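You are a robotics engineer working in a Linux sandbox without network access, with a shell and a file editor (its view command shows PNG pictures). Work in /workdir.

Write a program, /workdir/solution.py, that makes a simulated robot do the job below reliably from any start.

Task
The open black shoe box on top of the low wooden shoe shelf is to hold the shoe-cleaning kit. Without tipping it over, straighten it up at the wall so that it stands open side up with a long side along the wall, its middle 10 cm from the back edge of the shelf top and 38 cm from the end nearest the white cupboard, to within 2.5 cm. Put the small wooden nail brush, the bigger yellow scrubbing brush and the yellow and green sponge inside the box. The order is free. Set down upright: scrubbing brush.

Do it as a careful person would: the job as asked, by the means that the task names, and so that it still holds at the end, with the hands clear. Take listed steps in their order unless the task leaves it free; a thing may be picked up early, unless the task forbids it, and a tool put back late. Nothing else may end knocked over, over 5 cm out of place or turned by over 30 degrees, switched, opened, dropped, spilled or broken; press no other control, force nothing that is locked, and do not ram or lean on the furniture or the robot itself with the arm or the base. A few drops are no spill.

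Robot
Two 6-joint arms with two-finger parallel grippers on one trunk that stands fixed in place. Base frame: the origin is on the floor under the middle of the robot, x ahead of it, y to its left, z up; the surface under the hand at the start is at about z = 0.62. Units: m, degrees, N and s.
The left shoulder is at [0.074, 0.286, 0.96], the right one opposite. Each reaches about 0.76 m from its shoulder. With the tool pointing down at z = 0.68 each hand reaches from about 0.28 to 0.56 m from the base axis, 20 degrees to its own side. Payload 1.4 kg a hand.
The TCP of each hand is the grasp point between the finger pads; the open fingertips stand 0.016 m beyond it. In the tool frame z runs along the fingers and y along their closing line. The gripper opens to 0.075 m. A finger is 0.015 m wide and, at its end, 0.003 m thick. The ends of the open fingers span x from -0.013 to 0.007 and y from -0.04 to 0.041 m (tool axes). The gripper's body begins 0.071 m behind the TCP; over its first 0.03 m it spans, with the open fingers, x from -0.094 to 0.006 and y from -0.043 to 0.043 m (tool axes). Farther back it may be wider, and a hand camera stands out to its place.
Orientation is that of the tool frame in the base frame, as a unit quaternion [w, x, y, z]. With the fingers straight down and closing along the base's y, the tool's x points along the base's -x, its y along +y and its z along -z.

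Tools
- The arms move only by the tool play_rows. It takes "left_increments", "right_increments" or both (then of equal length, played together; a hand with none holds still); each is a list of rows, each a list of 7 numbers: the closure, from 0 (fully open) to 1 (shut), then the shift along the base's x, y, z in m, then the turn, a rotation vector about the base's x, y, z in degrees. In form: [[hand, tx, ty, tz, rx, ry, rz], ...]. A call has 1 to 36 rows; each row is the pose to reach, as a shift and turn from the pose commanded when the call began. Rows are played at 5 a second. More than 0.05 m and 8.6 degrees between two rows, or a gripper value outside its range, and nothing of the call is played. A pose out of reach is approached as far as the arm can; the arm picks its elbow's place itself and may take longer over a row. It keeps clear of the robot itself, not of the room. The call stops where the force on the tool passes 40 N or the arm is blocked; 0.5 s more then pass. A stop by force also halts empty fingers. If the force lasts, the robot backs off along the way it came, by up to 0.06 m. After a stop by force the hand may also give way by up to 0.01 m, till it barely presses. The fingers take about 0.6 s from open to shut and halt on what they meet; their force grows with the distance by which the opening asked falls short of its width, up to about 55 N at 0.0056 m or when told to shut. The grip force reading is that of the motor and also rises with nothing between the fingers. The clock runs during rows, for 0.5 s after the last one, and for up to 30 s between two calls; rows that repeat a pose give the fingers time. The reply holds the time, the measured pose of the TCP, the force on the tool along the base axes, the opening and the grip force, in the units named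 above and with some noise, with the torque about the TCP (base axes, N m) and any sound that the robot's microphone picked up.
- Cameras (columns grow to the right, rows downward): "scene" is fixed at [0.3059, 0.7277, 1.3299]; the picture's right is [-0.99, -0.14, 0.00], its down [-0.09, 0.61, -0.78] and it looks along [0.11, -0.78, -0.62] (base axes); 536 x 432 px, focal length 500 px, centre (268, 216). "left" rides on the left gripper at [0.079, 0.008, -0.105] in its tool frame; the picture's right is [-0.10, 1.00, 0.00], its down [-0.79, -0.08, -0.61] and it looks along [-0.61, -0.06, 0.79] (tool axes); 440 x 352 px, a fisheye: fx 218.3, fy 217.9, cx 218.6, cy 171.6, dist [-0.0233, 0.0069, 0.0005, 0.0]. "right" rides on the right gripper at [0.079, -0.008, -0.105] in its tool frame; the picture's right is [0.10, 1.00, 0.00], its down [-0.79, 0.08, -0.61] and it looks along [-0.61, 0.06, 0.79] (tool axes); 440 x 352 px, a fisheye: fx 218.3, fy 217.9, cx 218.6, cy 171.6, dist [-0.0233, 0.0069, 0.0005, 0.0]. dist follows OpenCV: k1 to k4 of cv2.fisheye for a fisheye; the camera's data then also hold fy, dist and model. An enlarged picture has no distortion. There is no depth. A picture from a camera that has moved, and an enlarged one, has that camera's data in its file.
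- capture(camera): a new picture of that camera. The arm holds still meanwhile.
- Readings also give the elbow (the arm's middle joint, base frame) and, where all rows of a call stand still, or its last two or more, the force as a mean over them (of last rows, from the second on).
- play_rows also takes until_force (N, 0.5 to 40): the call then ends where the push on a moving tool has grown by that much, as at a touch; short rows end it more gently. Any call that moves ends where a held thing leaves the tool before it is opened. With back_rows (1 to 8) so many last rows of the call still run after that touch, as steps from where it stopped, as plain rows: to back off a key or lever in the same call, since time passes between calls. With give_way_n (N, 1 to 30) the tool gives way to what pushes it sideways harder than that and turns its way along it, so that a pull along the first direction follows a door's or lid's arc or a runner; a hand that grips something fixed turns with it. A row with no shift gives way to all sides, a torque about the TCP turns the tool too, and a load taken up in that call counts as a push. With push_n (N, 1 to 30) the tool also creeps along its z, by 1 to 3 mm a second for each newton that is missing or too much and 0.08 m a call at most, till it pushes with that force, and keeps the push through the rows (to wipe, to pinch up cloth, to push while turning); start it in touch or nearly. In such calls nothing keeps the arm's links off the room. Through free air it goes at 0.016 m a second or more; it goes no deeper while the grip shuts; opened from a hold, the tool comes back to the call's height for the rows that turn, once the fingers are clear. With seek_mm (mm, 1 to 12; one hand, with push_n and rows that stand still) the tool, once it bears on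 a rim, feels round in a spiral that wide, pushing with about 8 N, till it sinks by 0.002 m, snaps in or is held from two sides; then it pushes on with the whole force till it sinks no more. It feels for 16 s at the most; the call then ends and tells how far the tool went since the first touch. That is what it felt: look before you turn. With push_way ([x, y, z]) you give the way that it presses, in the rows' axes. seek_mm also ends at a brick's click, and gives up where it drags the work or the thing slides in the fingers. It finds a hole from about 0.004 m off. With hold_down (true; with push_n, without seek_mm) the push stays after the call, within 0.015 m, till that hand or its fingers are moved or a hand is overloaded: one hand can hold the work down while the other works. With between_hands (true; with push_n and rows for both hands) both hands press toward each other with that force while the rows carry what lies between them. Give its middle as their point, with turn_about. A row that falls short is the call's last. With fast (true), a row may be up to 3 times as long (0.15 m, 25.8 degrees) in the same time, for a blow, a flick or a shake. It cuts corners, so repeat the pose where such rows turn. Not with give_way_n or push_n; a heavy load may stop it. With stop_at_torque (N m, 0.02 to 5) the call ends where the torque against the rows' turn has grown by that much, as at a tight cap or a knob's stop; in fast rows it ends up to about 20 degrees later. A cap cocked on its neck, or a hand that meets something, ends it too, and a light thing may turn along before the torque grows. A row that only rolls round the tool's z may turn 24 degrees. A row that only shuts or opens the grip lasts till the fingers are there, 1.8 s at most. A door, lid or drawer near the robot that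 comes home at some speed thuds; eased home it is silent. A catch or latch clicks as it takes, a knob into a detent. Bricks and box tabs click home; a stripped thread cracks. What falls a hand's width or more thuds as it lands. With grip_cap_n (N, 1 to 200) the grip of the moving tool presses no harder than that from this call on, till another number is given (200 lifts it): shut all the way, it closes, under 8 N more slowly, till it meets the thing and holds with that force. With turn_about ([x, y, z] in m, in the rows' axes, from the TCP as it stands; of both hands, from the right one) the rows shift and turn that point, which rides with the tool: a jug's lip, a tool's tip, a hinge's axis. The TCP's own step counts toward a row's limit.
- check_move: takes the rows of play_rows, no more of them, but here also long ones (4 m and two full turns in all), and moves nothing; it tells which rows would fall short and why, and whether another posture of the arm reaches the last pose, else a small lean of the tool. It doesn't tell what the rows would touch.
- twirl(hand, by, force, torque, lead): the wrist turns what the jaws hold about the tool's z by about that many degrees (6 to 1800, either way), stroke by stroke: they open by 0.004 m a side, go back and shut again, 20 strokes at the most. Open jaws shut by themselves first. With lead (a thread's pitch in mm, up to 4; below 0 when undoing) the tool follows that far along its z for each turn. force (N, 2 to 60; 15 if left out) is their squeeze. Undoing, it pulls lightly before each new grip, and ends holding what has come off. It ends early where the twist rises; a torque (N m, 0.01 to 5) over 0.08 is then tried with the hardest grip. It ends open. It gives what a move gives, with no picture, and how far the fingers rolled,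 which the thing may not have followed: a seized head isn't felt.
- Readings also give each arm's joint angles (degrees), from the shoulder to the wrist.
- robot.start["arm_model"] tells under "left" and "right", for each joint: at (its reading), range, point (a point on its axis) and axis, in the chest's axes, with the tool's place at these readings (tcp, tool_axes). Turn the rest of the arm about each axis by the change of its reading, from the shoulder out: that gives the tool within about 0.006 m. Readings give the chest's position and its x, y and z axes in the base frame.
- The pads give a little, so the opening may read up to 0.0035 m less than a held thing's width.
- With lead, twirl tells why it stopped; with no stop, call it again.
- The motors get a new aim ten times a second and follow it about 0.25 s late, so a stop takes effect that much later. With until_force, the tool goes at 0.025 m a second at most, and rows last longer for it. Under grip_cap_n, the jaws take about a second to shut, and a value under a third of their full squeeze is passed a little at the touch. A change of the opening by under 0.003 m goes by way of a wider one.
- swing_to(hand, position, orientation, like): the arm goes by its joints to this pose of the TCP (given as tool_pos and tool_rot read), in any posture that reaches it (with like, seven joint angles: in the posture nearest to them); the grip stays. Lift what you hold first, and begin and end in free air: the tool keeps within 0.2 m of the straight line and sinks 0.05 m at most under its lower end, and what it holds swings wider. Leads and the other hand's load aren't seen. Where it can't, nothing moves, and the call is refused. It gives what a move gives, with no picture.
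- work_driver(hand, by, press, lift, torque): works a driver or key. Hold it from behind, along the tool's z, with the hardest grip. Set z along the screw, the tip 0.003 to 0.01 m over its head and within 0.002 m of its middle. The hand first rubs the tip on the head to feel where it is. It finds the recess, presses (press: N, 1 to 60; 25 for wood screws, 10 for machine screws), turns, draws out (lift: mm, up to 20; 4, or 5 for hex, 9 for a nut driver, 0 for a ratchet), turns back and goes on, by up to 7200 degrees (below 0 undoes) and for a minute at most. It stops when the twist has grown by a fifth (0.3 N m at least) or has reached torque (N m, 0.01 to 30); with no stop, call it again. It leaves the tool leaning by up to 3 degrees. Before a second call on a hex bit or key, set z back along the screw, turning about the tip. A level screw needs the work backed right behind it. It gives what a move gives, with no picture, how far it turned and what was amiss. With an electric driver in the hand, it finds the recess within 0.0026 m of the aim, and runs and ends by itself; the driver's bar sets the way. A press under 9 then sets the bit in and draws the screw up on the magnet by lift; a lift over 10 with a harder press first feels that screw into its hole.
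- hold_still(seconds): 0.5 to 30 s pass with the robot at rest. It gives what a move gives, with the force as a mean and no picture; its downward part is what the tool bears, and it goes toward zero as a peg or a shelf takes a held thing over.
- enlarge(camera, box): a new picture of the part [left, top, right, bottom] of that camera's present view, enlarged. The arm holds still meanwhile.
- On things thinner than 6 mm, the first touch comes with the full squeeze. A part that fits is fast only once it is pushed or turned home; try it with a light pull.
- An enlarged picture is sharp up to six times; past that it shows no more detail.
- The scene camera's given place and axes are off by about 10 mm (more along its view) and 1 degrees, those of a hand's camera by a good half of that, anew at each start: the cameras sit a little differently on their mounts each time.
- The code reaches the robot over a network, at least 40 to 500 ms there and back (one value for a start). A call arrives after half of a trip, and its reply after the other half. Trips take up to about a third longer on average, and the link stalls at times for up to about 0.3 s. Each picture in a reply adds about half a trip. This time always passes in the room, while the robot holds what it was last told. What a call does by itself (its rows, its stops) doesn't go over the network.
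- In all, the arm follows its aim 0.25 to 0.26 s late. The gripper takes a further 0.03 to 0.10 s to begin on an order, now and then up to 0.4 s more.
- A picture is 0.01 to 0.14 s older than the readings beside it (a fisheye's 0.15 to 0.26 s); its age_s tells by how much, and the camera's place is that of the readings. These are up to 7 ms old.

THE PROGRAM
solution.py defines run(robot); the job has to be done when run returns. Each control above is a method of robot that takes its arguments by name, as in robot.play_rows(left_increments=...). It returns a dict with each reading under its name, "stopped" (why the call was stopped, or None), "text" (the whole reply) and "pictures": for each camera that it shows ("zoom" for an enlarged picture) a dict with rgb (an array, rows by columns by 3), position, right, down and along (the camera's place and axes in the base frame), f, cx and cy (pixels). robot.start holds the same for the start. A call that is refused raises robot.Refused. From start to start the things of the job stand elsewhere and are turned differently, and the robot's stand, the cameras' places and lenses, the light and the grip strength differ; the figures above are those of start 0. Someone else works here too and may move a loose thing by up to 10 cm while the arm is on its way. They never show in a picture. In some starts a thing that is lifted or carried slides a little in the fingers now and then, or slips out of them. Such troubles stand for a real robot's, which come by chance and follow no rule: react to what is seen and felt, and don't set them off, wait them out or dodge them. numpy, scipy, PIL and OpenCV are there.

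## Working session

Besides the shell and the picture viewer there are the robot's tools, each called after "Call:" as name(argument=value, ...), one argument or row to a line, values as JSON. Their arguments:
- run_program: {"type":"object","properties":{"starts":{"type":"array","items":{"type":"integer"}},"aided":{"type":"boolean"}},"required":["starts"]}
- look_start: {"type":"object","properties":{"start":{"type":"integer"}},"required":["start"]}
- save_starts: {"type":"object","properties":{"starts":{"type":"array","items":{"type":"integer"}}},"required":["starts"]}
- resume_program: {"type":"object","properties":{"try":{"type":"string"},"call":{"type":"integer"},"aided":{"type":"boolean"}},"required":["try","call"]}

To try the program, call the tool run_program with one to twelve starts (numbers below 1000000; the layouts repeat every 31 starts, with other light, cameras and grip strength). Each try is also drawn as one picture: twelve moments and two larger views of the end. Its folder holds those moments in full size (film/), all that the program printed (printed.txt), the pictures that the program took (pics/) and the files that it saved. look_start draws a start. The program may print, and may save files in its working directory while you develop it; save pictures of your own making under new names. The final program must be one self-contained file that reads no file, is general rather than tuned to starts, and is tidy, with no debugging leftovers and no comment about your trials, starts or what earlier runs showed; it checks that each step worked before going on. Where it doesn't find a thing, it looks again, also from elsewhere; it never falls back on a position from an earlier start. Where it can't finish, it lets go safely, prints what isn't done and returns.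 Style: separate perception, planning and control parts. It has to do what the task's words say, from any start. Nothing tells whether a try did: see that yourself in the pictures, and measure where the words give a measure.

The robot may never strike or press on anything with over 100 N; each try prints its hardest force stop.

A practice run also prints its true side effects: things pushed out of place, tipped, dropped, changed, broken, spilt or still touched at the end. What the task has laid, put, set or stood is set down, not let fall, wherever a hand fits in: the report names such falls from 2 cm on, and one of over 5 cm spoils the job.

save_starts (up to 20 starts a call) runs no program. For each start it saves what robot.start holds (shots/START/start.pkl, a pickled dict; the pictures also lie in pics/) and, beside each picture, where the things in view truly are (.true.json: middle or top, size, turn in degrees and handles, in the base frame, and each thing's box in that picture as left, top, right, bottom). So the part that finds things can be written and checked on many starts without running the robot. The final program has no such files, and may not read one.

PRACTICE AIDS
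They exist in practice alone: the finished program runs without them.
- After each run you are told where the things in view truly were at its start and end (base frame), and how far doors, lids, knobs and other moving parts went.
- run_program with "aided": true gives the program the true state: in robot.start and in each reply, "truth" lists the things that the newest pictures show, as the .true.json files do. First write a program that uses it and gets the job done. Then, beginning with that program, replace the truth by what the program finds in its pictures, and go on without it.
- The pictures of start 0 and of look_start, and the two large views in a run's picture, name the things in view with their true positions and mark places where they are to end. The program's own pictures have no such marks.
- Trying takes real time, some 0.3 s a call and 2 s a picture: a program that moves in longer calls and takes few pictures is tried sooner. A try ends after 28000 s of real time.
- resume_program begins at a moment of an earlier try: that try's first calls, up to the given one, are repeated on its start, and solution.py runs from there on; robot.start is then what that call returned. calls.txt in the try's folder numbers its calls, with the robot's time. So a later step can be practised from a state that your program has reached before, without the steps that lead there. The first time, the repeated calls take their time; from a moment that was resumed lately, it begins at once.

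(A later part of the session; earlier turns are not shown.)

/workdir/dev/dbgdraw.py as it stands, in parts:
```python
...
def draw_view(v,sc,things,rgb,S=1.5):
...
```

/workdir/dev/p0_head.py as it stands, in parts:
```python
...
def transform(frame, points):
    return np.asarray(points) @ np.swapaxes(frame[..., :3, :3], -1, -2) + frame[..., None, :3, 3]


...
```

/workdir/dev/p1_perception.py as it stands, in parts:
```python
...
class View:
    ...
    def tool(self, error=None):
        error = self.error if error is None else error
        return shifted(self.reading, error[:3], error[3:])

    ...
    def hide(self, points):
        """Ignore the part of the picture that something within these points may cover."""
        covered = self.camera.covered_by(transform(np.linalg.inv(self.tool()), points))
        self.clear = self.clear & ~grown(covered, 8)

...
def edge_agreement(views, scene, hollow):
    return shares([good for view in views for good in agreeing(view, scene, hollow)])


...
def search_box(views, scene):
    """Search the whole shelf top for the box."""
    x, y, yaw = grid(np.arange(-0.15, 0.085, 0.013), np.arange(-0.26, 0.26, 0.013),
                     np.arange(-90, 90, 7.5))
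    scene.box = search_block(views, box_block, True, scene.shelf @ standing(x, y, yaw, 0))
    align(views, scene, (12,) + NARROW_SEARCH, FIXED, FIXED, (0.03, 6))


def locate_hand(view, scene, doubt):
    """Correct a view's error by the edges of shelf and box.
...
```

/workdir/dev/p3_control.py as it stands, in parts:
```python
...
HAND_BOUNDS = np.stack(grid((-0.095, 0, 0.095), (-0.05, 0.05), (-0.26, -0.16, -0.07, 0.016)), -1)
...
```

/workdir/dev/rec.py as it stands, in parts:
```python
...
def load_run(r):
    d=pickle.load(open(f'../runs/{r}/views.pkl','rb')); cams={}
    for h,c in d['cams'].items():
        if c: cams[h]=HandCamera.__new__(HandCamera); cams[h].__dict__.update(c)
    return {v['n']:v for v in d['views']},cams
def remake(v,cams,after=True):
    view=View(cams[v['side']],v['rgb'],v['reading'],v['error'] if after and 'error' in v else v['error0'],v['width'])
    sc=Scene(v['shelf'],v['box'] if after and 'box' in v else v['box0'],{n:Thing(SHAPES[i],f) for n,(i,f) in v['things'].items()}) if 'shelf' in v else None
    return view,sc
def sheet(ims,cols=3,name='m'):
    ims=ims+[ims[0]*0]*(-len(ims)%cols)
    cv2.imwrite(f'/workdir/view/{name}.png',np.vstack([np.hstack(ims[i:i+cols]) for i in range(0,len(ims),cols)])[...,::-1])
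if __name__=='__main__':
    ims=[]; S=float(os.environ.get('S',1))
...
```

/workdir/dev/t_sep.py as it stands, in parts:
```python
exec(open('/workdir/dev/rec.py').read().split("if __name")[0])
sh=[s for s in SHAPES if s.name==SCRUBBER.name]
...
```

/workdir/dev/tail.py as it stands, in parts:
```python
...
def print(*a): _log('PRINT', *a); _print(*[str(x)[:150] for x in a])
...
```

Call:
run_program(
  starts=[34,35,37,39,42,43],
  aided=true,
)

```text
start 34: the program ran to its end; ended at 370 s after 217 calls; force stops 0; side effects: sponge tipped; nail brush was dropped, not set down; scrubber was dropped, not set down; nail brush was let fall 14 cm into its place; scrubbing brush was let fall 14 cm into its place; picture: runs/015_start34/film.png
truly, at the start (base frame, m): shoe box middle [0.457, -0.001, 0.678], turned 105.0 degrees; shoe shelf top top [0.475, -0.05, 0.62], turned -90.0 degrees; nail brush middle [0.457, -0.244, 0.637], turned -10.0 degrees; shoe box top [0.457, -0.001, 0.624], turned 105.0 degrees; scrubbing brush middle [0.479, 0.286, 0.662], turned -163.0 degrees; sponge middle [0.387, -0.353, 0.636]; neutral polish lid middle [0.57, -0.347, 0.639], turned 0.0 degrees
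truly, at the end (base frame, m): shoe box middle [0.533, -0.059, 0.678], turned 90.0 degrees; shoe shelf top top [0.475, -0.05, 0.62], turned -90.0 degrees; nail brush middle [0.504, -0.02, 0.641], turned 90.0 degrees; shoe box top [0.533, -0.059, 0.624], turned 90.0 degrees; scrubbing brush middle [0.565, -0.005, 0.666], turned 89.0 degrees; sponge middle [0.539, -0.144, 0.64]; neutral polish lid middle [0.57, -0.347, 0.639], turned 0.0 degrees; neutral shoe polish tin middle [0.57, -0.347, 0.63], turned 0.0 degrees
truly, parts that move: pedal bin lid turns from 0 (shut) to 94 (open) degrees: -0 at the start, -0 to -0 on the way, -0 at the end
DROP sponge lift 35
Setback: dropped.
DROP nail brush over 0
Setback: dropped.
DROP scrubbing brush over 0
Setback: dropped.
Done.

start 35: the program ran to its end; ended at 360 s after 205 calls; force stops 0; side effects: sponge tipped; nail brush tipped; scrubber on the floor; nail brush was dropped, not set down; scrubber was dropped, not set down; sponge was dropped, not set down; picture: runs/015_start35/film.png
truly, at the start (base frame, m): shoe box middle [0.425, -0.044, 0.678], turned 105.0 degrees; shoe shelf top top [0.475, -0.1, 0.62], turned -90.0 degrees; nail brush middle [0.379, -0.269, 0.637], turned -9.0 degrees; shoe box top [0.425, -0.044, 0.624], turned 105.0 degrees; scrubbing brush middle [0.517, 0.233, 0.662], turned -19.0 degrees; sponge middle [0.434, -0.394, 0.636]; neutral polish lid middle [0.57, -0.392, 0.639], turned 0.0 degrees; neutral shoe polish tin middle [0.57, -0.392, 0.63], turned 0.0 degrees
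truly, at the end (base frame, m): shoe box middle [0.531, -0.108, 0.678], turned 90.0 degrees; nail brush middle [0.447, -0.296, 0.637], turned 138.0 degrees; shoe box top [0.531, -0.108, 0.624], turned 90.0 degrees; scrubbing brush middle [0.329, 0.484, 0.042], turned -75.0 degrees; sponge middle [0.536, -0.184, 0.64]; neutral polish lid middle [0.57, -0.392, 0.639], turned 0.0 degrees; neutral shoe polish tin middle [0.57, -0.392, 0.63], turned 0.0 degrees
truly, parts that move: shoe dryer door turns from 0 (shut) to 110 (open) degrees: 0 at the start, 0 to 0 on the way, 0 at the end; shoe dryer knob turns from 0 (shut) to 90 (open) degrees: 0 at the start, 0 to 0 on the way, 0 at the end; pedal bin lid turns from 0 (shut) to 94 (open) degrees: -0 at the start, -0 to -0 on the way, -0 at the end
DROP sponge approach 0
Setback: dropped.
DROP nail brush lift -31
Setback: dropped.
Setback: the nail brush is out of view.
Setback: the nail brush is out of view.
Setback: the nail brush is out of view.
Setback: the nail brush is out of view.
Setback: the nail brush is out of view.
Setback: the nail brush is out of view.
Setback: the nail brush is out of view.
DROP scrubbing brush approach 0
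Setback: dropped.
Not done: the nail brush is not set down in the box; the scrubbing brush is not set down in the box.

start 37: the program ran to its end; ended at 353 s after 193 calls; force stops 0; side effects: sponge tipped; nail brush tipped; nail brush was dropped, not set down; sponge was dropped, not set down; scrubber was dropped, not set down; scrubbing brush was let fall 16 cm into its place; picture: runs/015_start37/film.png
truly, at the start (base frame, m): shoe box middle [0.514, 0.067, 0.678], turned 105.0 degrees; shoe shelf top top [0.525, 0.0, 0.62], turned -90.0 degrees; nail brush middle [0.499, -0.175, 0.637], turned 158.0 degrees; shoe box top [0.514, 0.067, 0.624], turned 105.0 degrees; scrubbing brush middle [0.499, 0.325, 0.662], turned 155.0 degrees; sponge middle [0.531, -0.329, 0.636]
truly, at the end (base frame, m): shoe box middle [0.582, -0.008, 0.678], turned 89.0 degrees; shoe shelf top top [0.525, 0.0, 0.62], turned -90.0 degrees; nail brush middle [0.546, -0.181, 0.637], turned 179.0 degrees; shoe box top [0.582, -0.008, 0.624], turned 89.0 degrees; scrubbing brush middle [0.624, 0.05, 0.666], turned -91.0 degrees; sponge middle [0.601, -0.077, 0.64]; neutral polish lid middle [0.638, -0.32, 0.639], turned 0.0 degrees; neutral shoe polish tin middle [0.638, -0.32, 0.63], turned 0.0 degrees
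truly, parts that move: pedal bin lid turns from 0 (shut) to 94 (open) degrees: -0 at the start, -0 to -0 on the way, -0 at the end
Not seen: the box.
DROP sponge approach 0
Setback: dropped.
DROP nail brush lift -25
Setback: dropped.
DROP scrubbing brush approach 0
Setback: dropped.
Not done: the sponge is not set down in the box; the nail brush is not set down in the box.

start 39: the program ran to its end; ended at 477 s after 264 calls; force stops 0; side effects: nail brush tipped; scrubber tipped; scrubber on the floor; scrubber was dropped, not set down; nail brush was dropped, not set down; picture: runs/015_start39/film.png
truly, at the start (base frame, m): shoe box middle [0.458, -0.025, 0.678], turned 105.0 degrees; shoe shelf top top [0.475, -0.05, 0.62], turned -90.0 degrees; nail brush middle [0.523, -0.239, 0.637], turned 10.0 degrees; shoe box top [0.458, -0.025, 0.624], turned 105.0 degrees; scrubbing brush middle [0.444, 0.264, 0.662], turned -178.0 degrees; sponge middle [0.446, -0.328, 0.636]; neutral polish lid middle [0.591, -0.37, 0.639], turned 0.0 degrees; neutral shoe polish tin middle [0.591, -0.37, 0.63], turned 0.0 degrees
truly, at the end (base frame, m): shoe box middle [0.533, -0.055, 0.678], turned 90.0 degrees; nail brush middle [0.539, -0.349, 0.638], turned 61.0 degrees; shoe box top [0.533, -0.055, 0.624], turned 90.0 degrees; scrubbing brush middle [0.397, 0.697, 0.026], turned 176.0 degrees; sponge middle [0.527, -0.147, 0.64]; neutral polish lid middle [0.592, -0.371, 0.639], turned 0.0 degrees; neutral shoe polish tin middle [0.592, -0.371, 0.63], turned 0.0 degrees
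truly, parts that move: pedal bin lid turns from 0 (shut) to 94 (open) degrees: -0 at the start, -0 to -0 on the way, -0 at the end
DROP sponge lift 19
Setback: dropped.
DROP nail brush lift 25
Setback: dropped.
DROP scrubbing brush lift 38
Setback: dropped.
Setback: the nail brush is out of view.
Setback: the nail brush is out of view.
Setback: the nail brush is out of view.
Setback: the nail brush is out of view.
Setback: the nail brush is out of view.
Setback: the nail brush is out of view.
Not done: the nail brush is not set down in the box; the scrubbing brush is not set down in the box.

start 42: the program ran to its end; ended at 353 s after 189 calls; force stops 0; side effects: sponge tipped; nail brush tipped; scrubber tipped; scrubber on the floor; nail brush was dropped, not set down; scrubber was dropped, not set down; picture: runs/015_start42/film.png
truly, at the start (base frame, m): shoe box middle [0.418, -0.036, 0.678], turned 105.0 degrees; shoe shelf top top [0.475, -0.1, 0.62], turned -90.0 degrees; nail brush middle [0.349, -0.274, 0.637], turned 180.0 degrees; shoe box top [0.418, -0.036, 0.624], turned 105.0 degrees; scrubbing brush middle [0.47, 0.194, 0.662], turned -2.0 degrees; sponge middle [0.377, -0.378, 0.636]; neutral polish lid middle [0.534, -0.42, 0.639], turned 0.0 degrees; neutral shoe polish tin middle [0.534, -0.42, 0.63], turned 0.0 degrees
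truly, at the end (base frame, m): shoe box middle [0.526, -0.102, 0.678], turned 90.0 degrees; nail brush middle [0.566, -0.256, 0.753], turned -90.0 degrees; shoe box top [0.526, -0.102, 0.624], turned 90.0 degrees; scrubbing brush middle [0.088, 0.474, 0.026], turned -115.0 degrees; sponge middle [0.5, -0.178, 0.657]; neutral polish lid middle [0.534, -0.42, 0.639], turned 0.0 degrees; neutral shoe polish tin middle [0.534, -0.42, 0.63], turned 0.0 degrees
truly, parts that move: shoe dryer door turns from 0 (shut) to 110 (open) degrees: 0 at the start, 0 to 0 on the way, 0 at the end; shoe dryer knob turns from 0 (shut) to 90 (open) degrees: 0 at the start, 0 to 0 on the way, 0 at the end; pedal bin lid turns from 0 (shut) to 94 (open) degrees: -0 at the start, -0 to -0 on the way, -0 at the end
DROP sponge lift -37
Setback: dropped.
DROP nail brush approach 0
Setback: dropped.
DROP scrubbing brush approach 0
Setback: dropped.
Not done: the nail brush is not set down in the box; the scrubbing brush is not set down in the box.

start 43: the program ran to its end; ended at 429 s after 204 calls; force stops 0; side effects: sponge tipped; nail brush tipped; scrubber tipped; scrubber on the floor; nail brush was dropped, not set down; scrubber was dropped, not set down; picture: runs/015_start43/film.png
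truly, at the start (base frame, m): shoe box middle [0.497, 0.091, 0.678], turned 105.0 degrees; shoe shelf top top [0.525, 0.0, 0.62], turned -90.0 degrees; nail brush middle [0.402, -0.138, 0.637], turned -4.0 degrees; shoe box top [0.497, 0.091, 0.624], turned 105.0 degrees; scrubbing brush middle [0.446, 0.335, 0.662], turned -15.0 degrees; sponge middle [0.454, -0.328, 0.636]
truly, at the end (base frame, m): shoe box middle [0.582, -0.003, 0.678], turned 89.0 degrees; shoe shelf top top [0.525, 0.0, 0.62], turned -90.0 degrees; nail brush middle [0.519, -0.205, 0.637], turned -110.0 degrees; shoe box top [0.582, -0.003, 0.624], turned 89.0 degrees; scrubbing brush middle [0.601, 0.592, 0.026], turned -126.0 degrees; sponge middle [0.633, -0.101, 0.64]; neutral polish lid middle [0.62, -0.286, 0.639], turned 0.0 degrees; neutral shoe polish tin middle [0.62, -0.286, 0.63], turned 0.0 degrees
truly, parts that move: pedal bin lid turns from 0 (shut) to 94 (open) degrees: -0 at the start, -0 to -0 on the way, -0 at the end
DROP sponge approach 0
Setback: dropped.
DROP nail brush lift 37
Setback: dropped.
Setback: the nail brush is out of view.
DROP scrubbing brush approach 0
Setback: dropped.
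Setback: the scrubbing brush is out of view.
Setback: the scrubbing brush is out of view.
Not done: the nail brush is not set down in the box; the scrubbing brush is not set down in the box.
```

```bash
cd /workdir/dev; grep -B5 -A6 'Not seen' ../runs/015_start37/log.txt | cut -c1-150
```

```text
#6 9s begin r n8 g0.00  p(347 -279 962) 0/1/-0 F(-4 1 -2) w75.0/0  
#9 14s survey>withdraw>travel l n7 g0.00  p(409 300 962) -2/8/-1 F(-4 -1 -2) w75.0/0  
#10 16s survey>withdraw>travel r n6 g0.00  p(410 -311 960) -0/6/0 F(-4 1 -2) w75.0/0  
  #12 look e(-2 -2 -0|0.7 1.3 1.9) e(-2 -3 0|-0.3 -1.4 -0.3) agree 0.86 0.22 box (-1 1 -0d) | nai3 1.00 (-0 1 -0d) | pol2 1.00 (640 -322 98d) | scr0 1
#13 22s slide_box>travel l n14 g0.00  p(428 48 800) -76/11/1 F(-4 4 1) w75.0/0  
PRINT Not seen: the box.
#16 28s survey>withdraw>travel l n14 g0.00  p(392 245 969) -3/9/-1 F(2 -2 0) w75.0/0  
#17 29s survey>withdraw>travel r n5 g0.00  p(396 -252 976) 1/6/1 F(1 -1 -2) w75.0/0  
  #19 look e(-3 -1 -0|1.0 1.2 1.9) e(-2 -3 -0|-0.3 -1.6 -0.7) agree 0.91 0.56 box (-1 -0 -0d) | nai3 0.98 (-1 1 -1d) | pol2 1.00 (639 -322 110d) | scr
#20 35s slide_box>travel l n14 g0.00  p(468 29 806) -77/12/2 F(-3 3 1) w75.0/0  
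  #22 look e(2 3 -2|2.0 0.3 2.2) e(-3 -3 -0|-0.3 -1.7 -0.6) agree 0.79 0.17 box (-1 1 -0d)
#23 38s slide_box l n5 g0.52  p(460 21 778) -79/12/-1 F(-4 5 1) w36.0/0  
```

```bash
cd /workdir/dev; cat > /tmp/a.py <<'E'
exec(open('/workdir/dev/rec.py').read().split("if __name")[0])
V,c=load_run('015_start37'); vs=[]
for n in (14,15):
    view,sc=remake(V[n],c,False); vs.append(view); print(V[n]['truth']['shoe box']['centre'],sc.box[:2,3])
print(V[12]['truth']['shoe box']['centre'])
for v,o,d in zip(vs,vs[::-1],(1,0)): v.hide(transform(o.tool(),HAND_BOUNDS)); locate_hand(v,sc,d); print(v.error*[1000,1000,1000,1,1,1])
e=replace(sc); search_box(vs,e); print(e.box[:2,3],edge_agreement(vs,e,True))
sheet([draw_view(v,e,[],V[n]['rgb'],1) for v,n in zip(vs,(14,15))],2)
E
python /tmp/a.py
```

```text
[0.554, 0.048, 0.678] [0.51 0.06]
[0.554, 0.048, 0.678] [0.51 0.06]
[0.514, 0.067, 0.678]
[-13.31   2.6   -3.07   1.73   3.06   3.51]
[-1.8  -2.72  0.13 -0.3  -1.27 -0.38]
[0.54 0.04] (np.float64(0.2845528455284553), np.float64(0.0))
```

View /workdir/view/m.png

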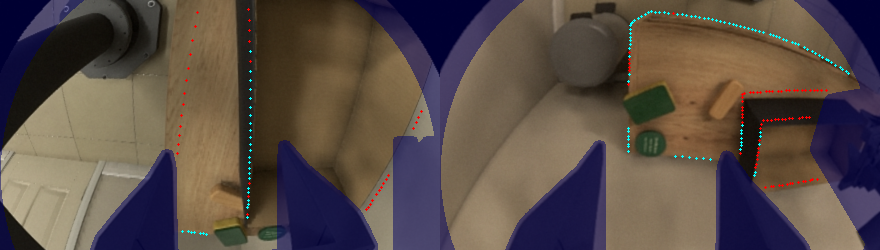

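```bash
cd /workdir/dev; ls; wc -l p*.py; cat build.sh; cat p0_head.py
```

```text
build.sh
collect.py
common.py
dbgdraw.py
ed.py
feat.py
mont.py
old
ov.py
p0_head.py
p1_perception.py
p2_planning.py
p3_control.py
proto.py
rec.py
stats.py
summ.py
t_dims.py
t_dims2.py
t_err.py
t_fric.py
t_load.py
t_perc.py
t_plan.py
t_rel.py
t_replay.py
t_scrub.py
t_sep.py
t_slide.py
t_sweep.py
tail.py
x_base.py
x_drop.py
x_placed.py
x_rel.py
x_sweep.py
z1.py
  249 p0_head.py
  547 p1_perception.py
  465 p2_planning.py
  474 p3_control.py
  106 proto.py
 1841 total
#!/bin/bash
cd /workdir/dev
if [ "$1" = final ]; then cat p0_head.py p1_perception.py p2_planning.py p3_control.py > ../solution.py
else (cat p0_head.py p1_perception.py p2_planning.py p3_control.py; echo; cat dbgdraw.py $@ tail.py) > ../solution.py; fi
python -c "import ast;ast.parse(open('/workdir/solution.py').read())"; wc -l ../solution.py
"""Pack the shoe-cleaning kit into the shoe box and square the box up at the wall.

Perception  fits the edges of shelf and box in the hand cameras' pictures, which also tells
            where each hand truly is, and finds the things by their coloured outlines.
Planning    samples grips, places and box slides, and keeps those in reach with most room.
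Control     plays the moves, corrects them by the readings and checks every step.

Lengths are in metres and angles in degrees; poses are 4 x 4 matrices in the base frame.
"""
from collections import Counter
from dataclasses import dataclass, field, replace

import cv2
import numpy as np
from scipy.linalg import block_diag
from scipy.ndimage import map_coordinates
from scipy.spatial.transform import Rotation

# ======================================================================================
# Geometry and the model of the scene
# ======================================================================================

SIDES = {"left": 1, "right": -1}

SHELF_Z = 0.62
SHELF_SIZE = (0.318, 0.748)         # depth, length
SHELF_PLINTH = 0.06
BOX_SIZE = (0.188, 0.308)           # across and along the wall, when it stands straight
BOX_CARD = 0.004
RIM_Z = SHELF_Z + 0.116
GOAL_FROM_BACK, GOAL_FROM_END = 0.10, 0.38
FULL_OPENING = 0.075
FINGERTIPS = (0, 0, 0.016)          # their middle in the tool frame
FINGER = np.array([(x, y, z) for x, thickness, z in (       # a shut finger's corners in the tool frame
    (0.007, 0.003, 0.016), (-0.013, 0.003, 0.016), (0.007, 0.023, -0.06), (-0.094, 0.018, -0.066))
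    for y in (0, thickness)])


def pose(position=(0, 0, 0), rotation=np.eye(3)):
    """One pose or a stack of them."""
    position, rotation = np.asarray(position, float), np.asarray(rotation, float)
    result = np.zeros(np.broadcast_shapes(position.shape[:-1], rotation.shape[:-2]) + (4, 4))
    result[..., :3, :3], result[..., :3, 3], result[..., 3, 3] = rotation, position, 1
    return result


def turn(axis, degrees):
    """Rotation matrices about the axis 'x', 'y' or 'z'."""
    vectors = np.multiply.outer(np.radians(degrees), np.eye(3)["xyz".index(axis)])
    return Rotation.from_rotvec(vectors.reshape(-1, 3)).as_matrix().reshape(vectors.shape + (3,))


def standing(x, y, yaw, z=SHELF_Z):
    """Poses of something that stands level."""
    return pose(np.stack(np.broadcast_arrays(x, y, z), -1), turn("z", yaw))


def shifted(frame, shift, rotation_vector=(0, 0, 0)):
    """The frame moved along the base's axes and turned about its own origin."""
    rotation = Rotation.from_rotvec(rotation_vector, degrees=True).as_matrix()
    return pose(frame[..., :3, 3] + shift, rotation @ frame[..., :3, :3])


def difference(start, end):
    """Shift and rotation vector, six numbers, that take one pose to another."""
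    rotation = Rotation.from_matrix(end[:3, :3] @ start[:3, :3].T)
    return np.r_[end[:3, 3] - start[:3, 3], rotation.as_rotvec(degrees=True)]


def transform(frame, points):
    return np.asarray(points) @ np.swapaxes(frame[..., :3, :3], -1, -2) + frame[..., None, :3, 3]


def yaw_of(frame):
    return np.degrees(np.arctan2(frame[..., 1, 0], frame[..., 0, 0]))


def wrapped(degrees, period=360):
    return (degrees + period / 2) % period - period / 2


def unit(vectors):
    return vectors / np.maximum(np.linalg.norm(vectors, axis=-1, keepdims=True), 1e-12)


def grid(*axes):
    """Every combination of the values, as one flat array for each axis."""
    return [values.ravel() for values in np.meshgrid(*axes, indexing="ij")]


@dataclass
class Block:
    """A cuboid between two corners in its frame."""
    frame: np.ndarray
    low: tuple
    high: tuple

    @classmethod
    def centred(cls, frame, size, bottom, top):
        return cls(frame, (-size[0] / 2, -size[1] / 2, bottom), (size[0] / 2, size[1] / 2, top))

    def local(self, points):
        return (points - self.frame[:3, 3]) @ self.frame[:3, :3]

    def distance(self, points):
        """Distance of points from the block, below zero inside it."""
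        local = self.local(points)
        beyond = np.maximum(self.low - local, local - self.high)
        return np.linalg.norm(np.maximum(beyond, 0), axis=-1) + np.minimum(beyond.max(-1), 0)

    def entry(self, eye, points):
        """Where the sight lines to points enter the block: 1 at the point, inf if they miss."""
        origin = self.local(eye)
        way = self.local(points) - origin + 1e-12
        first, second = (self.low - origin) / way, (self.high - origin) / way
        near, far = np.minimum(first, second).max(-1), np.maximum(first, second).min(-1)
        return np.where((near < far) & (far > 0), near, np.inf)


def shelf_block(shelf):
    return Block.centred(shelf, SHELF_SIZE, SHELF_PLINTH - SHELF_Z, 0)


def box_block(box):
    return Block.centred(box, BOX_SIZE, 0, RIM_Z - SHELF_Z)


def ring(length, width, radius, z, middle=0.0):
    """Points round a level rectangle with rounded corners."""
    angle = np.radians(np.arange(7.5, 360, 15))
    way = np.c_[np.cos(angle), np.sin(angle)]
    flat = np.sign(way) * (np.array([length, width]) / 2 - radius) + radius * way
    return np.c_[flat + (middle, 0), np.full(len(angle), z)]


@dataclass(eq=False)
class Shape:
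    """A thing in one way of resting; its x runs along its length, its z up from its foot."""
    name: str
    colour: str
    outline: list                   # points on each convex part that has this colour
    parts: list                     # corners of the cuboids that it fills
    grip: tuple = (0, 0, 0)         # where the TCP takes it
    width: float = 0.0              # between the fingers there
    squeeze: float = 0.0            # N
    roll: float = 0.0               # about its length, from upright

    @property
    def height(self):
        return max(high[2] for _, high in self.parts)

    def rolled(self, roll, pitch=0, sunk=0, **changes):
        """The same thing turned over about its length; the changes are given for it upright.

        Where it lies on rounded edges, the corners of its cuboids are sunk into the floor.
        """
        shape, spin = replace(self, roll=roll, **changes), turn("y", pitch) @ turn("x", roll)
        corners = [np.stack(grid(*zip(low, high)), -1) @ spin.T for low, high in shape.parts]
        low, high = np.vstack(corners).min(0), np.vstack(corners).max(0)
        foot = (0, (low[1] + high[1]) / 2, low[2] + sunk)
        return replace(shape, outline=[points @ spin.T - foot for points in shape.outline],
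                       parts=[(part.min(0) - foot, part.max(0) - foot) for part in corners],
                       grip=spin @ shape.grip - foot)


def solid(*rings):
    return np.vstack([ring(*numbers) for numbers in rings])


def tube(width, thickness, *stations):
    """Points on a tube that runs through stations (x, z) in the middle plane."""
    around, up = np.radians(grid(np.arange(0, 360, 30), (-75, -45, -15, 15, 45, 75)))
    ball = np.c_[thickness * np.cos(around) * np.cos(up), width * np.sin(up),
                 thickness * np.sin(around) * np.cos(up)] / 2
    return np.vstack([ball + (x, 0, z) for x, z in stations])


SPONGE = Shape(
    "sponge", "green",
    [solid((0.093, 0.063, 0.009, 0.026), (0.093, 0.063, 0.009, 0.031))],
    [((-0.047, -0.032, 0), (0.047, 0.032, 0.032))],
    grip=(0, 0, 0.022), width=0.064, squeeze=5)
FOAM = [solid((0.093, 0.063, 0.009, 0.001), (0.093, 0.063, 0.009, 0.024))]
NAIL_BRUSH = Shape(
    "nail brush", "beech",
    [solid((0.095, 0.035, 0.012, 0.018), (0.095, 0.035, 0.012, 0.029), (0.087, 0.028, 0.009, 0.034))],
    [((-0.0475, -0.018, 0), (0.0475, 0.018, 0.034))],
    grip=(0, 0, 0.024), width=0.036, squeeze=40)
STOCK_UNDERSIDE, STOCK_TOP = (
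    solid((0.04, 0.0485, 0.012, z, -0.063), (0.063, 0.063, 0.0315, z, 0.038), (0.029, 0.029, 0.0145, z, 0.066))
    for z in (0.0255, 0.032))
HANDLE = [tube(0.0265, 0.023, *stations) for stations in (
    [(-0.065, 0.036), (-0.066, 0.06), (-0.055, 0.072)], [(-0.055, 0.072), (0.034, 0.072)],
    [(0.034, 0.072), (0.046, 0.061), (0.05, 0.037)])]
SCRUBBER = Shape(
    "scrubbing brush", "yellow",
    [np.vstack([STOCK_TOP, STOCK_UNDERSIDE])] + HANDLE,
    [((-0.081, -0.026, 0), (0, 0.026, 0.034)), ((0, -0.031, 0), (0.058, 0.031, 0.034)),
     ((0.058, -0.012, 0), (0.081, 0.012, 0.034)), ((-0.075, -0.013, 0.034), (0.056, 0.013, 0.084))],
    grip=(-0.004, 0, 0.072), width=0.026, squeeze=50)
TIN = Shape(
    "polish tin", "green",
    [solid((0.075, 0.075, 0.0375, 0.015), (0.075, 0.075, 0.0375, 0.022))],
    [((-0.036, -0.02, 0), (0.036, 0.02, 0.023)), ((-0.02, -0.036, 0), (0.02, 0.036, 0.023))])
SIDE_GRIP = np.array([0, 0.016, 0.017])
LYING_SCRUBBERS = [         # the bristles hide all of the underside but its upper edge
    SCRUBBER.rolled(106 * side, pitch=-5, sunk=0.006, grip=SIDE_GRIP * (1, side, 1), width=0.034,
                    outline=[np.vstack([STOCK_TOP, STOCK_UNDERSIDE[STOCK_UNDERSIDE[:, 1] * side > 0]])] + HANDLE)
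    for side in (1, -1)]

SHAPES = [
    SCRUBBER, SPONGE, TIN, NAIL_BRUSH, *LYING_SCRUBBERS,
    NAIL_BRUSH.rolled(90, grip=(0, 0.006, 0.017), width=0.034),
    NAIL_BRUSH.rolled(180, grip=(0, 0, 0.014)),
    SPONGE.rolled(90, grip=(0, 0.02, 0.016), width=0.032, colour="yellow", outline=FOAM),
    SPONGE.rolled(180, grip=(0, 0, 0.01), colour="yellow", outline=FOAM)]
KIT = {shape.name: shape for shape in (SPONGE, NAIL_BRUSH, SCRUBBER)}       # in the order of packing


@dataclass
class Thing:
    shape: Shape
    frame: np.ndarray
    score: float = 1.0              # from 0 to 1, how well a picture bore it out

    @property
    def position(self):
        return self.frame[:3, 3]

    def blocks(self):
        return [Block(self.frame, low, high) for low, high in self.shape.parts]


@dataclass
class Scene:
    shelf: np.ndarray               # the middle of its top
    box: np.ndarray = None          # the middle of its foot
    things: dict = field(default_factory=dict)

    def goal(self):
        """The box's place: the wall lies ahead of the robot, the cupboard to its left."""
        return self.shelf @ pose((SHELF_SIZE[0] / 2 - GOAL_FROM_BACK,
                                  SHELF_SIZE[1] / 2 - GOAL_FROM_END, 0))

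    def in_box(self, points):
        local = box_block(self.box).local(points)
        return (np.abs(local[..., :2]) < np.array(BOX_SIZE) / 2).all(-1)
```

```bash
cd /workdir/dev; cat p3_control.py
```

```text
# ======================================================================================
# Control
# ======================================================================================

ROW_LENGTH, ROW_TURN, ROWS_PER_CALL = 0.035, 7.0, 23
HELD_UP = 0.008                     # a hand that stays this far over its aim rests on something
JOINT_PLAY = 0.015                  # a rise by this much only takes up the joints' friction
IN_THE_BOX = [(0, 0.06)]            # spots for the left hand to look at, in the box's frame
ROUND_THE_BOX = [(0.15, 0.1), (0, 0.22), (-0.12, 0.1)]
MOST_STEPS, MOST_ATTEMPTS = 30, 8   # in all, and at one thing
HAND_BOUNDS = np.stack(grid((-0.095, 0, 0.095), (-0.05, 0.05), (-0.26, -0.16, -0.07, 0.016)), -1)


class Setback(Exception):
    """A step did not work out, and the job has to go on from a fresh look."""


def paced(poses, pace):
    """One pose for each row along a chain of poses, starting and ending gently."""
    steps = np.array([difference(start, end) for start, end in zip(poses, poses[1:])])
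    rows = np.maximum(np.linalg.norm(steps[:, :3], axis=1) / ROW_LENGTH,
                      np.linalg.norm(steps[:, 3:], axis=1) / ROW_TURN) / pace
    marks = np.r_[0, np.cumsum(rows + 1e-9)]
    rising = np.arange(1, np.ceil(marks[-1]) + 3)
    strides = np.minimum(np.minimum(rising, rising[::-1]), 3)
    progress = np.interp(np.cumsum(strides) / strides.sum() * marks[-1], marks, np.arange(len(marks)))
    legs = np.minimum(progress.astype(int), len(steps) - 1)
    return [shifted(poses[leg], *np.split((at - leg) * steps[leg], 2)) for leg, at in zip(legs, progress)]


def near(first, second, length, degrees):
    change = difference(first, second)
    return np.linalg.norm(change[:3]) < length and np.linalg.norm(change[3:]) < degrees


class Arm(HandModel):
    """One arm. Its rows are reckoned from its readings, so each move makes up for the last one's lag."""

    def __init__(self, robot, side, readings):
        super().__init__(side, Reach(readings["arm_model"][side], np.array(readings["chest position"])))
        self.robot, self.readings = robot, readings
        self.opening = FULL_OPENING
        self.load = None            # the held thing, in the tool frame
        self.taken_at = None        # the tool's pose where it took that thing
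        self.measured_at = self.reading

    @property
    def reading(self):
        w, x, y, z = self.readings[f"{self.side}_tool_rot"]
        return pose(self.readings[f"{self.side}_tool_pos"], Rotation.from_quat((x, y, z, w)).as_matrix())

    @property
    def tool(self):
        return shifted(self.reading, self.error[:3], self.error[3:])

    @property
    def width(self):
        return self.readings[f"{self.side}_grip_width"]

    def play(self, steps, **options):
        """Play the steps with the present opening; returns why the call stopped early, if it did."""
        closure = 1 - self.opening / FULL_OPENING
        rows = [[float(value) for value in (closure, *step)] for step in steps]
        try:
            reply = self.robot.play_rows(**{f"{self.side}_increments": rows}, **options)
        except self.robot.Refused as refusal:
            raise Setback(f"a move was refused: {refusal}") from refusal
        self.readings.update(reply)
        return reply["stopped"]

    def follow(self, waypoints, pace=1.0, **options):
        poses = [self.reading] + [self.as_read(tool) for tool in waypoints]
        poses = poses[:1] + paced(poses, pace)
        for first in range(0, len(poses) - 1, ROWS_PER_CALL):
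            steps = [difference(poses[first], tool) for tool in poses[first + 1:first + 1 + ROWS_PER_CALL]]
            stopped = self.play(steps + steps[-1:], **options)
            if stopped:
                return stopped
        return None

    def move(self, waypoints, pace=1.0, **options):
        """Follow the waypoints through what should be free air."""
        stopped = self.follow(waypoints, pace, **options)
        if stopped:
            raise Setback(stopped)

    def lower(self, target, heights):
        """Come down toward a pose step by step; False if something holds the hand up."""
        for step, height in enumerate(heights):
            self.move([shifted(target, (0, 0, height))], pace=0.45)
            if step > 0 and self.tool[2, 3] > target[2, 3] + height + HELD_UP:
                return False
        return True

    def rise(self, z):
        """Come up to this height; a stop on the way is left to the next move or look."""
        self.follow([raised(self.tool, z)], pace=0.7)

    def leave(self, thing):
        """Draw the open fingers up off a thing, with their tips equally far from its sides."""
        across = thing.frame[:3, 1]
        aside = across @ (transform(thing.frame, [thing.shape.grip]) - transform(self.tool, [FINGERTIPS]))[0]
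        centred = shifted(self.tool, np.clip(aside, -0.007, 0.007) * across)
        for height in (0.004, 0.011, 0.022, 0.06):
            self.follow([shifted(centred, (0, 0, height))], pace=0.45)

    def set_opening(self, opening, **options):
        self.opening = opening
        self.play(np.zeros((3, 6)), **options)

    def picture(self):
        return self.robot.capture(camera=self.side)["pictures"][self.side]

    def view(self):
        return View(self.camera, self.picture()["rgb"], self.reading, self.error, self.width)

    def doubt(self):
        """From 0 to 1, how far the posture is from the one in which the error was last measured."""
        change = difference(self.measured_at, self.reading)
        return min(1, np.linalg.norm(change[:3]) / 0.6 + np.linalg.norm(change[3:]) / 120)

    def adopt(self, view):
        self.error, self.measured_at = view.error, view.reading


class Job:
    """Looks, does the next thing that is not done, and looks again."""

    def __init__(self, robot):
        readings = dict(robot.start)
        self.arms = [Arm(robot, side, readings) for side in SIDES]
        self.scene = None
        self.placed = set()         # things that are where a hand has set them down
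        self.fallen = set()         # things that may have tipped over
        self.attempts = Counter()
        self.misses = 0             # looks that did not find the shelf or the box
        self.inspected = False      # the box's contents have been seen since the last step

    # ------------------------------------------------------------ looking

    def begin(self):
        """Calibrate the hands' cameras before the wall, then find the shelf and the box."""
        for arm in self.arms:
            if arm.camera is None:
                arm.move([vantage((0.38, 0.28, 0.98), 35, arm.side, self.misses)])
                arm.camera = HandCamera(arm.picture(), arm.reading)
            arm.move([shifted(vantage((0.35, 0.24, 0.96), 0, arm.side, self.misses), (0, -0.04, 0))])
        views = [arm.view() for arm in self.arms]
        self.scene = locate_shelf(views)
        for arm, view in zip(self.arms, views):
            arm.adopt(view)

    def look(self, arms):
        """Take pictures and correct the hands by them; with both hands, also the box."""
        views = [arm.view() for arm in arms]
        for arm, view in zip(arms, views):
            for other in self.arms:
                if other.load:
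                    view.hide(transform(other.tool @ other.load.frame, shape_spheres(other.load.shape)[:, :3]))
                if other is not arm:
                    view.hide(transform(other.tool, HAND_BOUNDS))
            locate_hand(view, self.scene, arm.doubt())
        if len(arms) > 1:
            self.scene = with_box_at(self.scene, locate_box(views, self.scene))
        for arm, view in zip(arms, views):
            arm.adopt(view)
        return views

    def notice(self, views, names):
        """Note where the pictures show the named things; returns the names of those they show."""
        shapes = [shape for shape in SHAPES if shape.name in names and (not shape.roll or shape.name in self.fallen)]
        found = [thing for view in views for thing in find_things(view, self.scene, shapes).values()]
        best = {thing.shape.name: thing for thing in sorted(found, key=lambda thing: thing.score)
                if thing.shape.name in names}
        self.scene.things.update(best)
        return set(best)

    def in_box(self, name):
        return name in self.scene.things and self.scene.in_box(self.scene.things[name].position)

    def survey(self):
        """From both hands' waiting places, find the box and all that is outside it."""
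        self.withdraw(self.arms)
        views = self.look(self.arms)
        outside = [name for name in KIT if not self.in_box(name)]
        missing = set(outside) - self.notice(views, outside + [TIN.name])
        self.fallen |= missing
        self.placed -= missing
        missing -= self.notice(views, missing)
        for name in missing:
            self.scene.things.pop(name, None)
        if missing and self.may_try("search", 5):
            self.search(missing, IN_THE_BOX + ROUND_THE_BOX)

    def search(self, names, spots):
        """With each hand, look down at spots till the named things are found; forget those that are not."""
        for arm in self.arms:
            for x, y in spots:
                if names:
                    spot, = transform(self.scene.box, [(x, y * SIDES[arm.side], 0)])
                    self.travel(arm, lookout_pose(arm, self.scene, spot))
                    names = names - self.notice(self.look([arm]), names)
            self.withdraw([arm])
        for name in names:
            self.scene.things.pop(name, None)

    def still_at(self, arm, name, expected):
        """Look at a thing from near by: is it about where it is expected?"""
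        shape = self.scene.things[name].shape
        if not self.notice(self.look([arm]), [name]):
            del self.scene.things[name]
            raise Setback(f"the {name} is out of view")
        thing = self.scene.things[name]
        if len(shape.outline) == 1 and abs(wrapped(yaw_of(thing.frame) - yaw_of(expected))) > 90:
            thing.frame = thing.frame @ standing(0, 0, 180, 0)
        return abs(thing.shape.height - shape.height) < 0.005 and near(thing.frame, expected, 0.015, 10)

    def refit(self, arm, thing):
        """A thing under the hand, as a new picture shows it."""
        view, = self.look([arm])
        return fit_thing(view, self.scene, thing.shape, (*thing.position[:2], yaw_of(thing.frame)))

    # ------------------------------------------------------------ moving the hands

    def travel(self, arm, end):
        if not near(arm.tool, end, 0.015, 5):
            height = carry_height(arm.load.shape) if arm.load else TRAVEL_Z
            arm.move(plan_route(arm, self.scene, arm.tool, end, arm.width, height))

    def withdraw(self, arms):
        for arm in arms:
            self.travel(arm, watch_pose(self.scene, arm.side, self.misses))

    def home_in(self, arm, name, hold, opening):
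        """Bring the hand down by sight to a pose in a thing's frame; False if the thing lies elsewhere."""
        shape, planned = self.scene.things[name].shape, self.scene.things[name].frame

        def target():
            return self.scene.things[name].frame @ hold

        self.withdraw([other for other in self.arms if other is not arm])
        self.travel(arm, hover_pose(arm, self.scene, target()))
        if not self.still_at(arm, name, planned):
            return False
        clear = shape.height + 0.026 - hold[2, 3]
        arm.opening = opening
        for _ in range(3):
            arm.lower(target(), (clear + 0.025, clear + 0.012, clear))
            if not self.still_at(arm, name, planned):
                return False
            if abs((np.linalg.inv(arm.tool) @ shifted(target(), (0, 0, clear)))[1, 3]) < (opening - shape.width) / 4:
                break
        if not arm.lower(target(), (0.65 * clear, 0.3 * clear, 0)):
            raise Setback(f"the fingers did not get down to the {name}")
        return True

    def take(self, plan):
        """Grip a thing and lift it; False if it turns out to lie elsewhere."""
        arm, shape = plan.hand, self.scene.things[plan.name].shape
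        if not self.home_in(arm, plan.name, plan.take, grip_opening(shape)):
            return False
        arm.set_opening(0, grip_cap_n=shape.squeeze)
        if abs(arm.width - shape.width) > 0.45 * shape.width:
            raise Setback(f"the grip on the {plan.name} failed")
        arm.load = replace(self.scene.things.pop(plan.name), frame=np.linalg.inv(plan.take))
        arm.taken_at = arm.tool
        self.placed.discard(plan.name)
        arm.move([raised(arm.tool, carry_height(shape))], pace=0.7)
        return True

    def bring_down(self, arm, target):
        """Lower the loaded hand to its target; False, and up again, if something is in the way."""
        height = carry_height(arm.load.shape)
        arm.move([raised(target, height)], pace=0.7)
        self.look([arm])
        if not arm.lower(target, (0.125, 0.09, 0.045, 0.015)):
            arm.move([raised(arm.tool, height)], pace=0.7)
            return False
        arm.lower(target, (-0.001,))
        return True

    def release(self, arm, place):
        """Let go of a thing at this place, and see that it stays there.

        The sponge may hook on a fingertip; it comes off when the hand goes down and leaves anew.
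        """
        shape, low = arm.load.shape, arm.tool
        arm.set_opening(release_opening(shape))
        thing = self.scene.things[shape.name] = Thing(shape, place)
        arm.load = None
        for attempt in range(4 if shape.name == SPONGE.name else 1):
            if attempt:
                arm.lower(low, (0.02, 0.01, 0))
            arm.rise(arm.tool[2, 3] + JOINT_PLAY)
            seen = self.refit(arm, thing)
            arm.leave(seen if seen.score > LEAST_SCORE else thing)
            seen = self.refit(arm, thing)
            if seen.score > 0.8:
                break
        arm.rise(carry_height(shape))
        arm.set_opening(FULL_OPENING)
        self.placed.add(shape.name)
        if seen.score > 0.5:
            self.scene.things[shape.name] = seen
        elif self.in_box(shape.name):
            self.search({shape.name}, IN_THE_BOX)

    def let_go(self, arm):
        """Leave a hand open and clear; what it still holds is set down where it came from."""
        if arm.load and arm.width < 0.3 * arm.load.shape.width:
            self.fallen.add(arm.load.shape.name)
            arm.load = None
        if arm.load:
            height = carry_height(arm.load.shape)
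            arm.rise(height)
            self.travel(arm, raised(arm.taken_at, height))
            arm.lower(arm.taken_at, (0.06, 0.02, 0))
            self.release(arm, arm.taken_at @ arm.load.frame)
        if arm.opening < WALL_GRIP_OPENING:
            arm.set_opening(min(FULL_OPENING, max(arm.width + 0.014, 0.03)))
        if arm.opening < FULL_OPENING or arm.tool[2, 3] < RIM_Z:
            arm.rise(TRAVEL_Z)
            arm.set_opening(FULL_OPENING)

    # ------------------------------------------------------------ the steps

    def pack(self, name, later):
        """Put a thing into the box, leaving room for the later ones; False if no hand can."""
        for _ in range(3):
            plan = plan_packing(self.arms, self.scene, name, later)
            if plan.hand is None:
                return False
            if self.take(plan):
                self.put_in_box(plan, later)
                return True
            self.let_go(plan.hand)
            if self.lying(name):
                break
        raise Setback(f"the {name} is not where it was seen")

    def put_in_box(self, plan, later):
        """Carry the held thing over the rim and set it down, wherever the box stands by then."""
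        arm, shape = plan.hand, plan.hand.load.shape
        place = plan.place
        for _ in range(4):
            box = self.scene.box
            self.travel(arm, approach_pose(arm, self.scene, raised(place @ plan.put, carry_height(shape))))
            self.look(self.arms)
            if near(box, self.scene.box, 0.012, 4):
                place = self.scene.box @ np.linalg.inv(box) @ place
                if self.bring_down(arm, place @ plan.put):
                    return self.release(arm, place)
            else:
                place = plan_place(arm, self.scene, shape, plan.put, later)
                if place is None:
                    break
        raise Setback(f"the {plan.name} could not be set down in the box")

    def stand_up(self, name):
        """Stand the lying brush on its bristles again; False if no hand can."""
        shape = self.scene.things[name].shape
        plan = plan_righting(self.arms, self.scene, self.scene.things[name])
        arm = plan.hand
        if arm is None:
            return False
        if not self.take(plan):
            raise Setback(f"the {name} is not where it was seen")
        self.travel(arm, raised(plan.place @ plan.put, carry_height(shape)))
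        if not self.bring_down(arm, plan.place @ plan.put):
            raise Setback(f"the {name} could not be stood on the shelf")
        arm.set_opening(release_opening(shape))
        self.scene.things[name], arm.load = Thing(SCRUBBER, plan.place), None
        arm.move([drawn_back(arm.tool)], pace=0.15)
        self.let_go(arm)
        return True

    def slide_box(self, target):
        """Grip a wall of the box and slide the box to the target; False if no hand can."""
        plan = plan_slide(self.arms, self.scene, target)
        if not np.isfinite(plan.cost):
            return False
        arm, planned = plan.hand, self.scene.box
        self.travel(arm, raised(planned @ plan.hold, TRAVEL_Z))
        self.look(self.arms)
        if not near(self.scene.box, planned, 0.015, 6):
            raise Setback("the box is not where it was seen")
        arm.opening = WALL_GRIP_OPENING
        if not arm.lower(self.scene.box @ plan.hold, (0.06, 0.042, 0.02, 0)):
            raise Setback("the fingers did not get round the box's wall")
        arm.set_opening(0, grip_cap_n=40)
        if not 0.0008 < arm.width < 0.01:
            raise Setback("the grip on the box failed")
        path = box_path(self.scene, target) @ np.linalg.inv(self.scene.box) @ arm.tool
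        arm.move(path[1:-1], pace=0.3)
        arm.move(path[-1:], pace=0.3)
        self.scene = with_box_at(self.scene, target)
        self.let_go(arm)
        return True

    # ------------------------------------------------------------ the whole job

    def may_try(self, what, most=MOST_ATTEMPTS):
        self.attempts[what] += 1
        return self.attempts[what] <= most

    def lying(self, name):
        return self.scene.things[name].shape in LYING_SCRUBBERS

    def packed(self, name):
        return name in self.placed and self.in_box(name) and not self.lying(name)

    def box_placed(self):
        return near(self.scene.box, self.scene.goal(), 0.01, 3)

    def take_step(self):
        """Do the first step that is due and can be done; False if there is none."""
        waiting = [name for name in KIT if name in self.scene.things and not self.packed(name)
                   and self.attempts[name] < MOST_ATTEMPTS]
        ready = [name for name in waiting if not self.lying(name)]
        target = plan_loading_pose(self.arms, self.scene, ready) if ready else None
        if target is not None and self.may_try("fetch the box", 3):
            return self.slide_box(target)
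        for name in waiting:
            self.attempts[name] += 1
            later = [other for other in KIT if other != name and not self.packed(other)]
            if self.pack(name, later) if name in ready else self.stand_up(name):
                return True
        goal = self.scene.goal()
        return (not self.box_placed() and can_slide(self.scene, goal, -0.01)
                and self.may_try("place the box") and self.slide_box(goal))

    def advance(self):
        """Look, and then take a step or inspect the box; False when nothing is left to do."""
        if self.scene is None:
            self.begin()
        for arm in self.arms:
            self.let_go(arm)
        self.survey()
        inspected, self.inspected = self.inspected, False
        if self.take_step():
            return True
        if not inspected:
            self.search({name for name in KIT if self.in_box(name)}, IN_THE_BOX)
        self.inspected = True
        return not inspected

    def undone(self):
        if self.scene is None:
            return ["the shelf was not found"]
        return ([f"the {name} is not set down in the box" for name in KIT if not self.packed(name)]
                + ([] if self.box_placed() else ["the box is not at its place"])
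                + ([] if self.inspected else ["the result is not checked"]))

    def carry_out(self):
        for _ in range(MOST_STEPS):
            try:
                if not self.advance():
                    return
            except Setback as setback:
                print(f"Setback: {setback}.")
            except NotSeen as missed:
                print(f"Not seen: {missed}.")
                self.misses += 1
        for arm in self.arms:
            try:
                self.let_go(arm)
            except Setback as setback:
                print(f"Setback: {setback}.")


def run(robot):
    job = Job(robot)
    job.carry_out()
    print(f"Not done: {'; '.join(job.undone())}." if job.undone() else "Done.")
```

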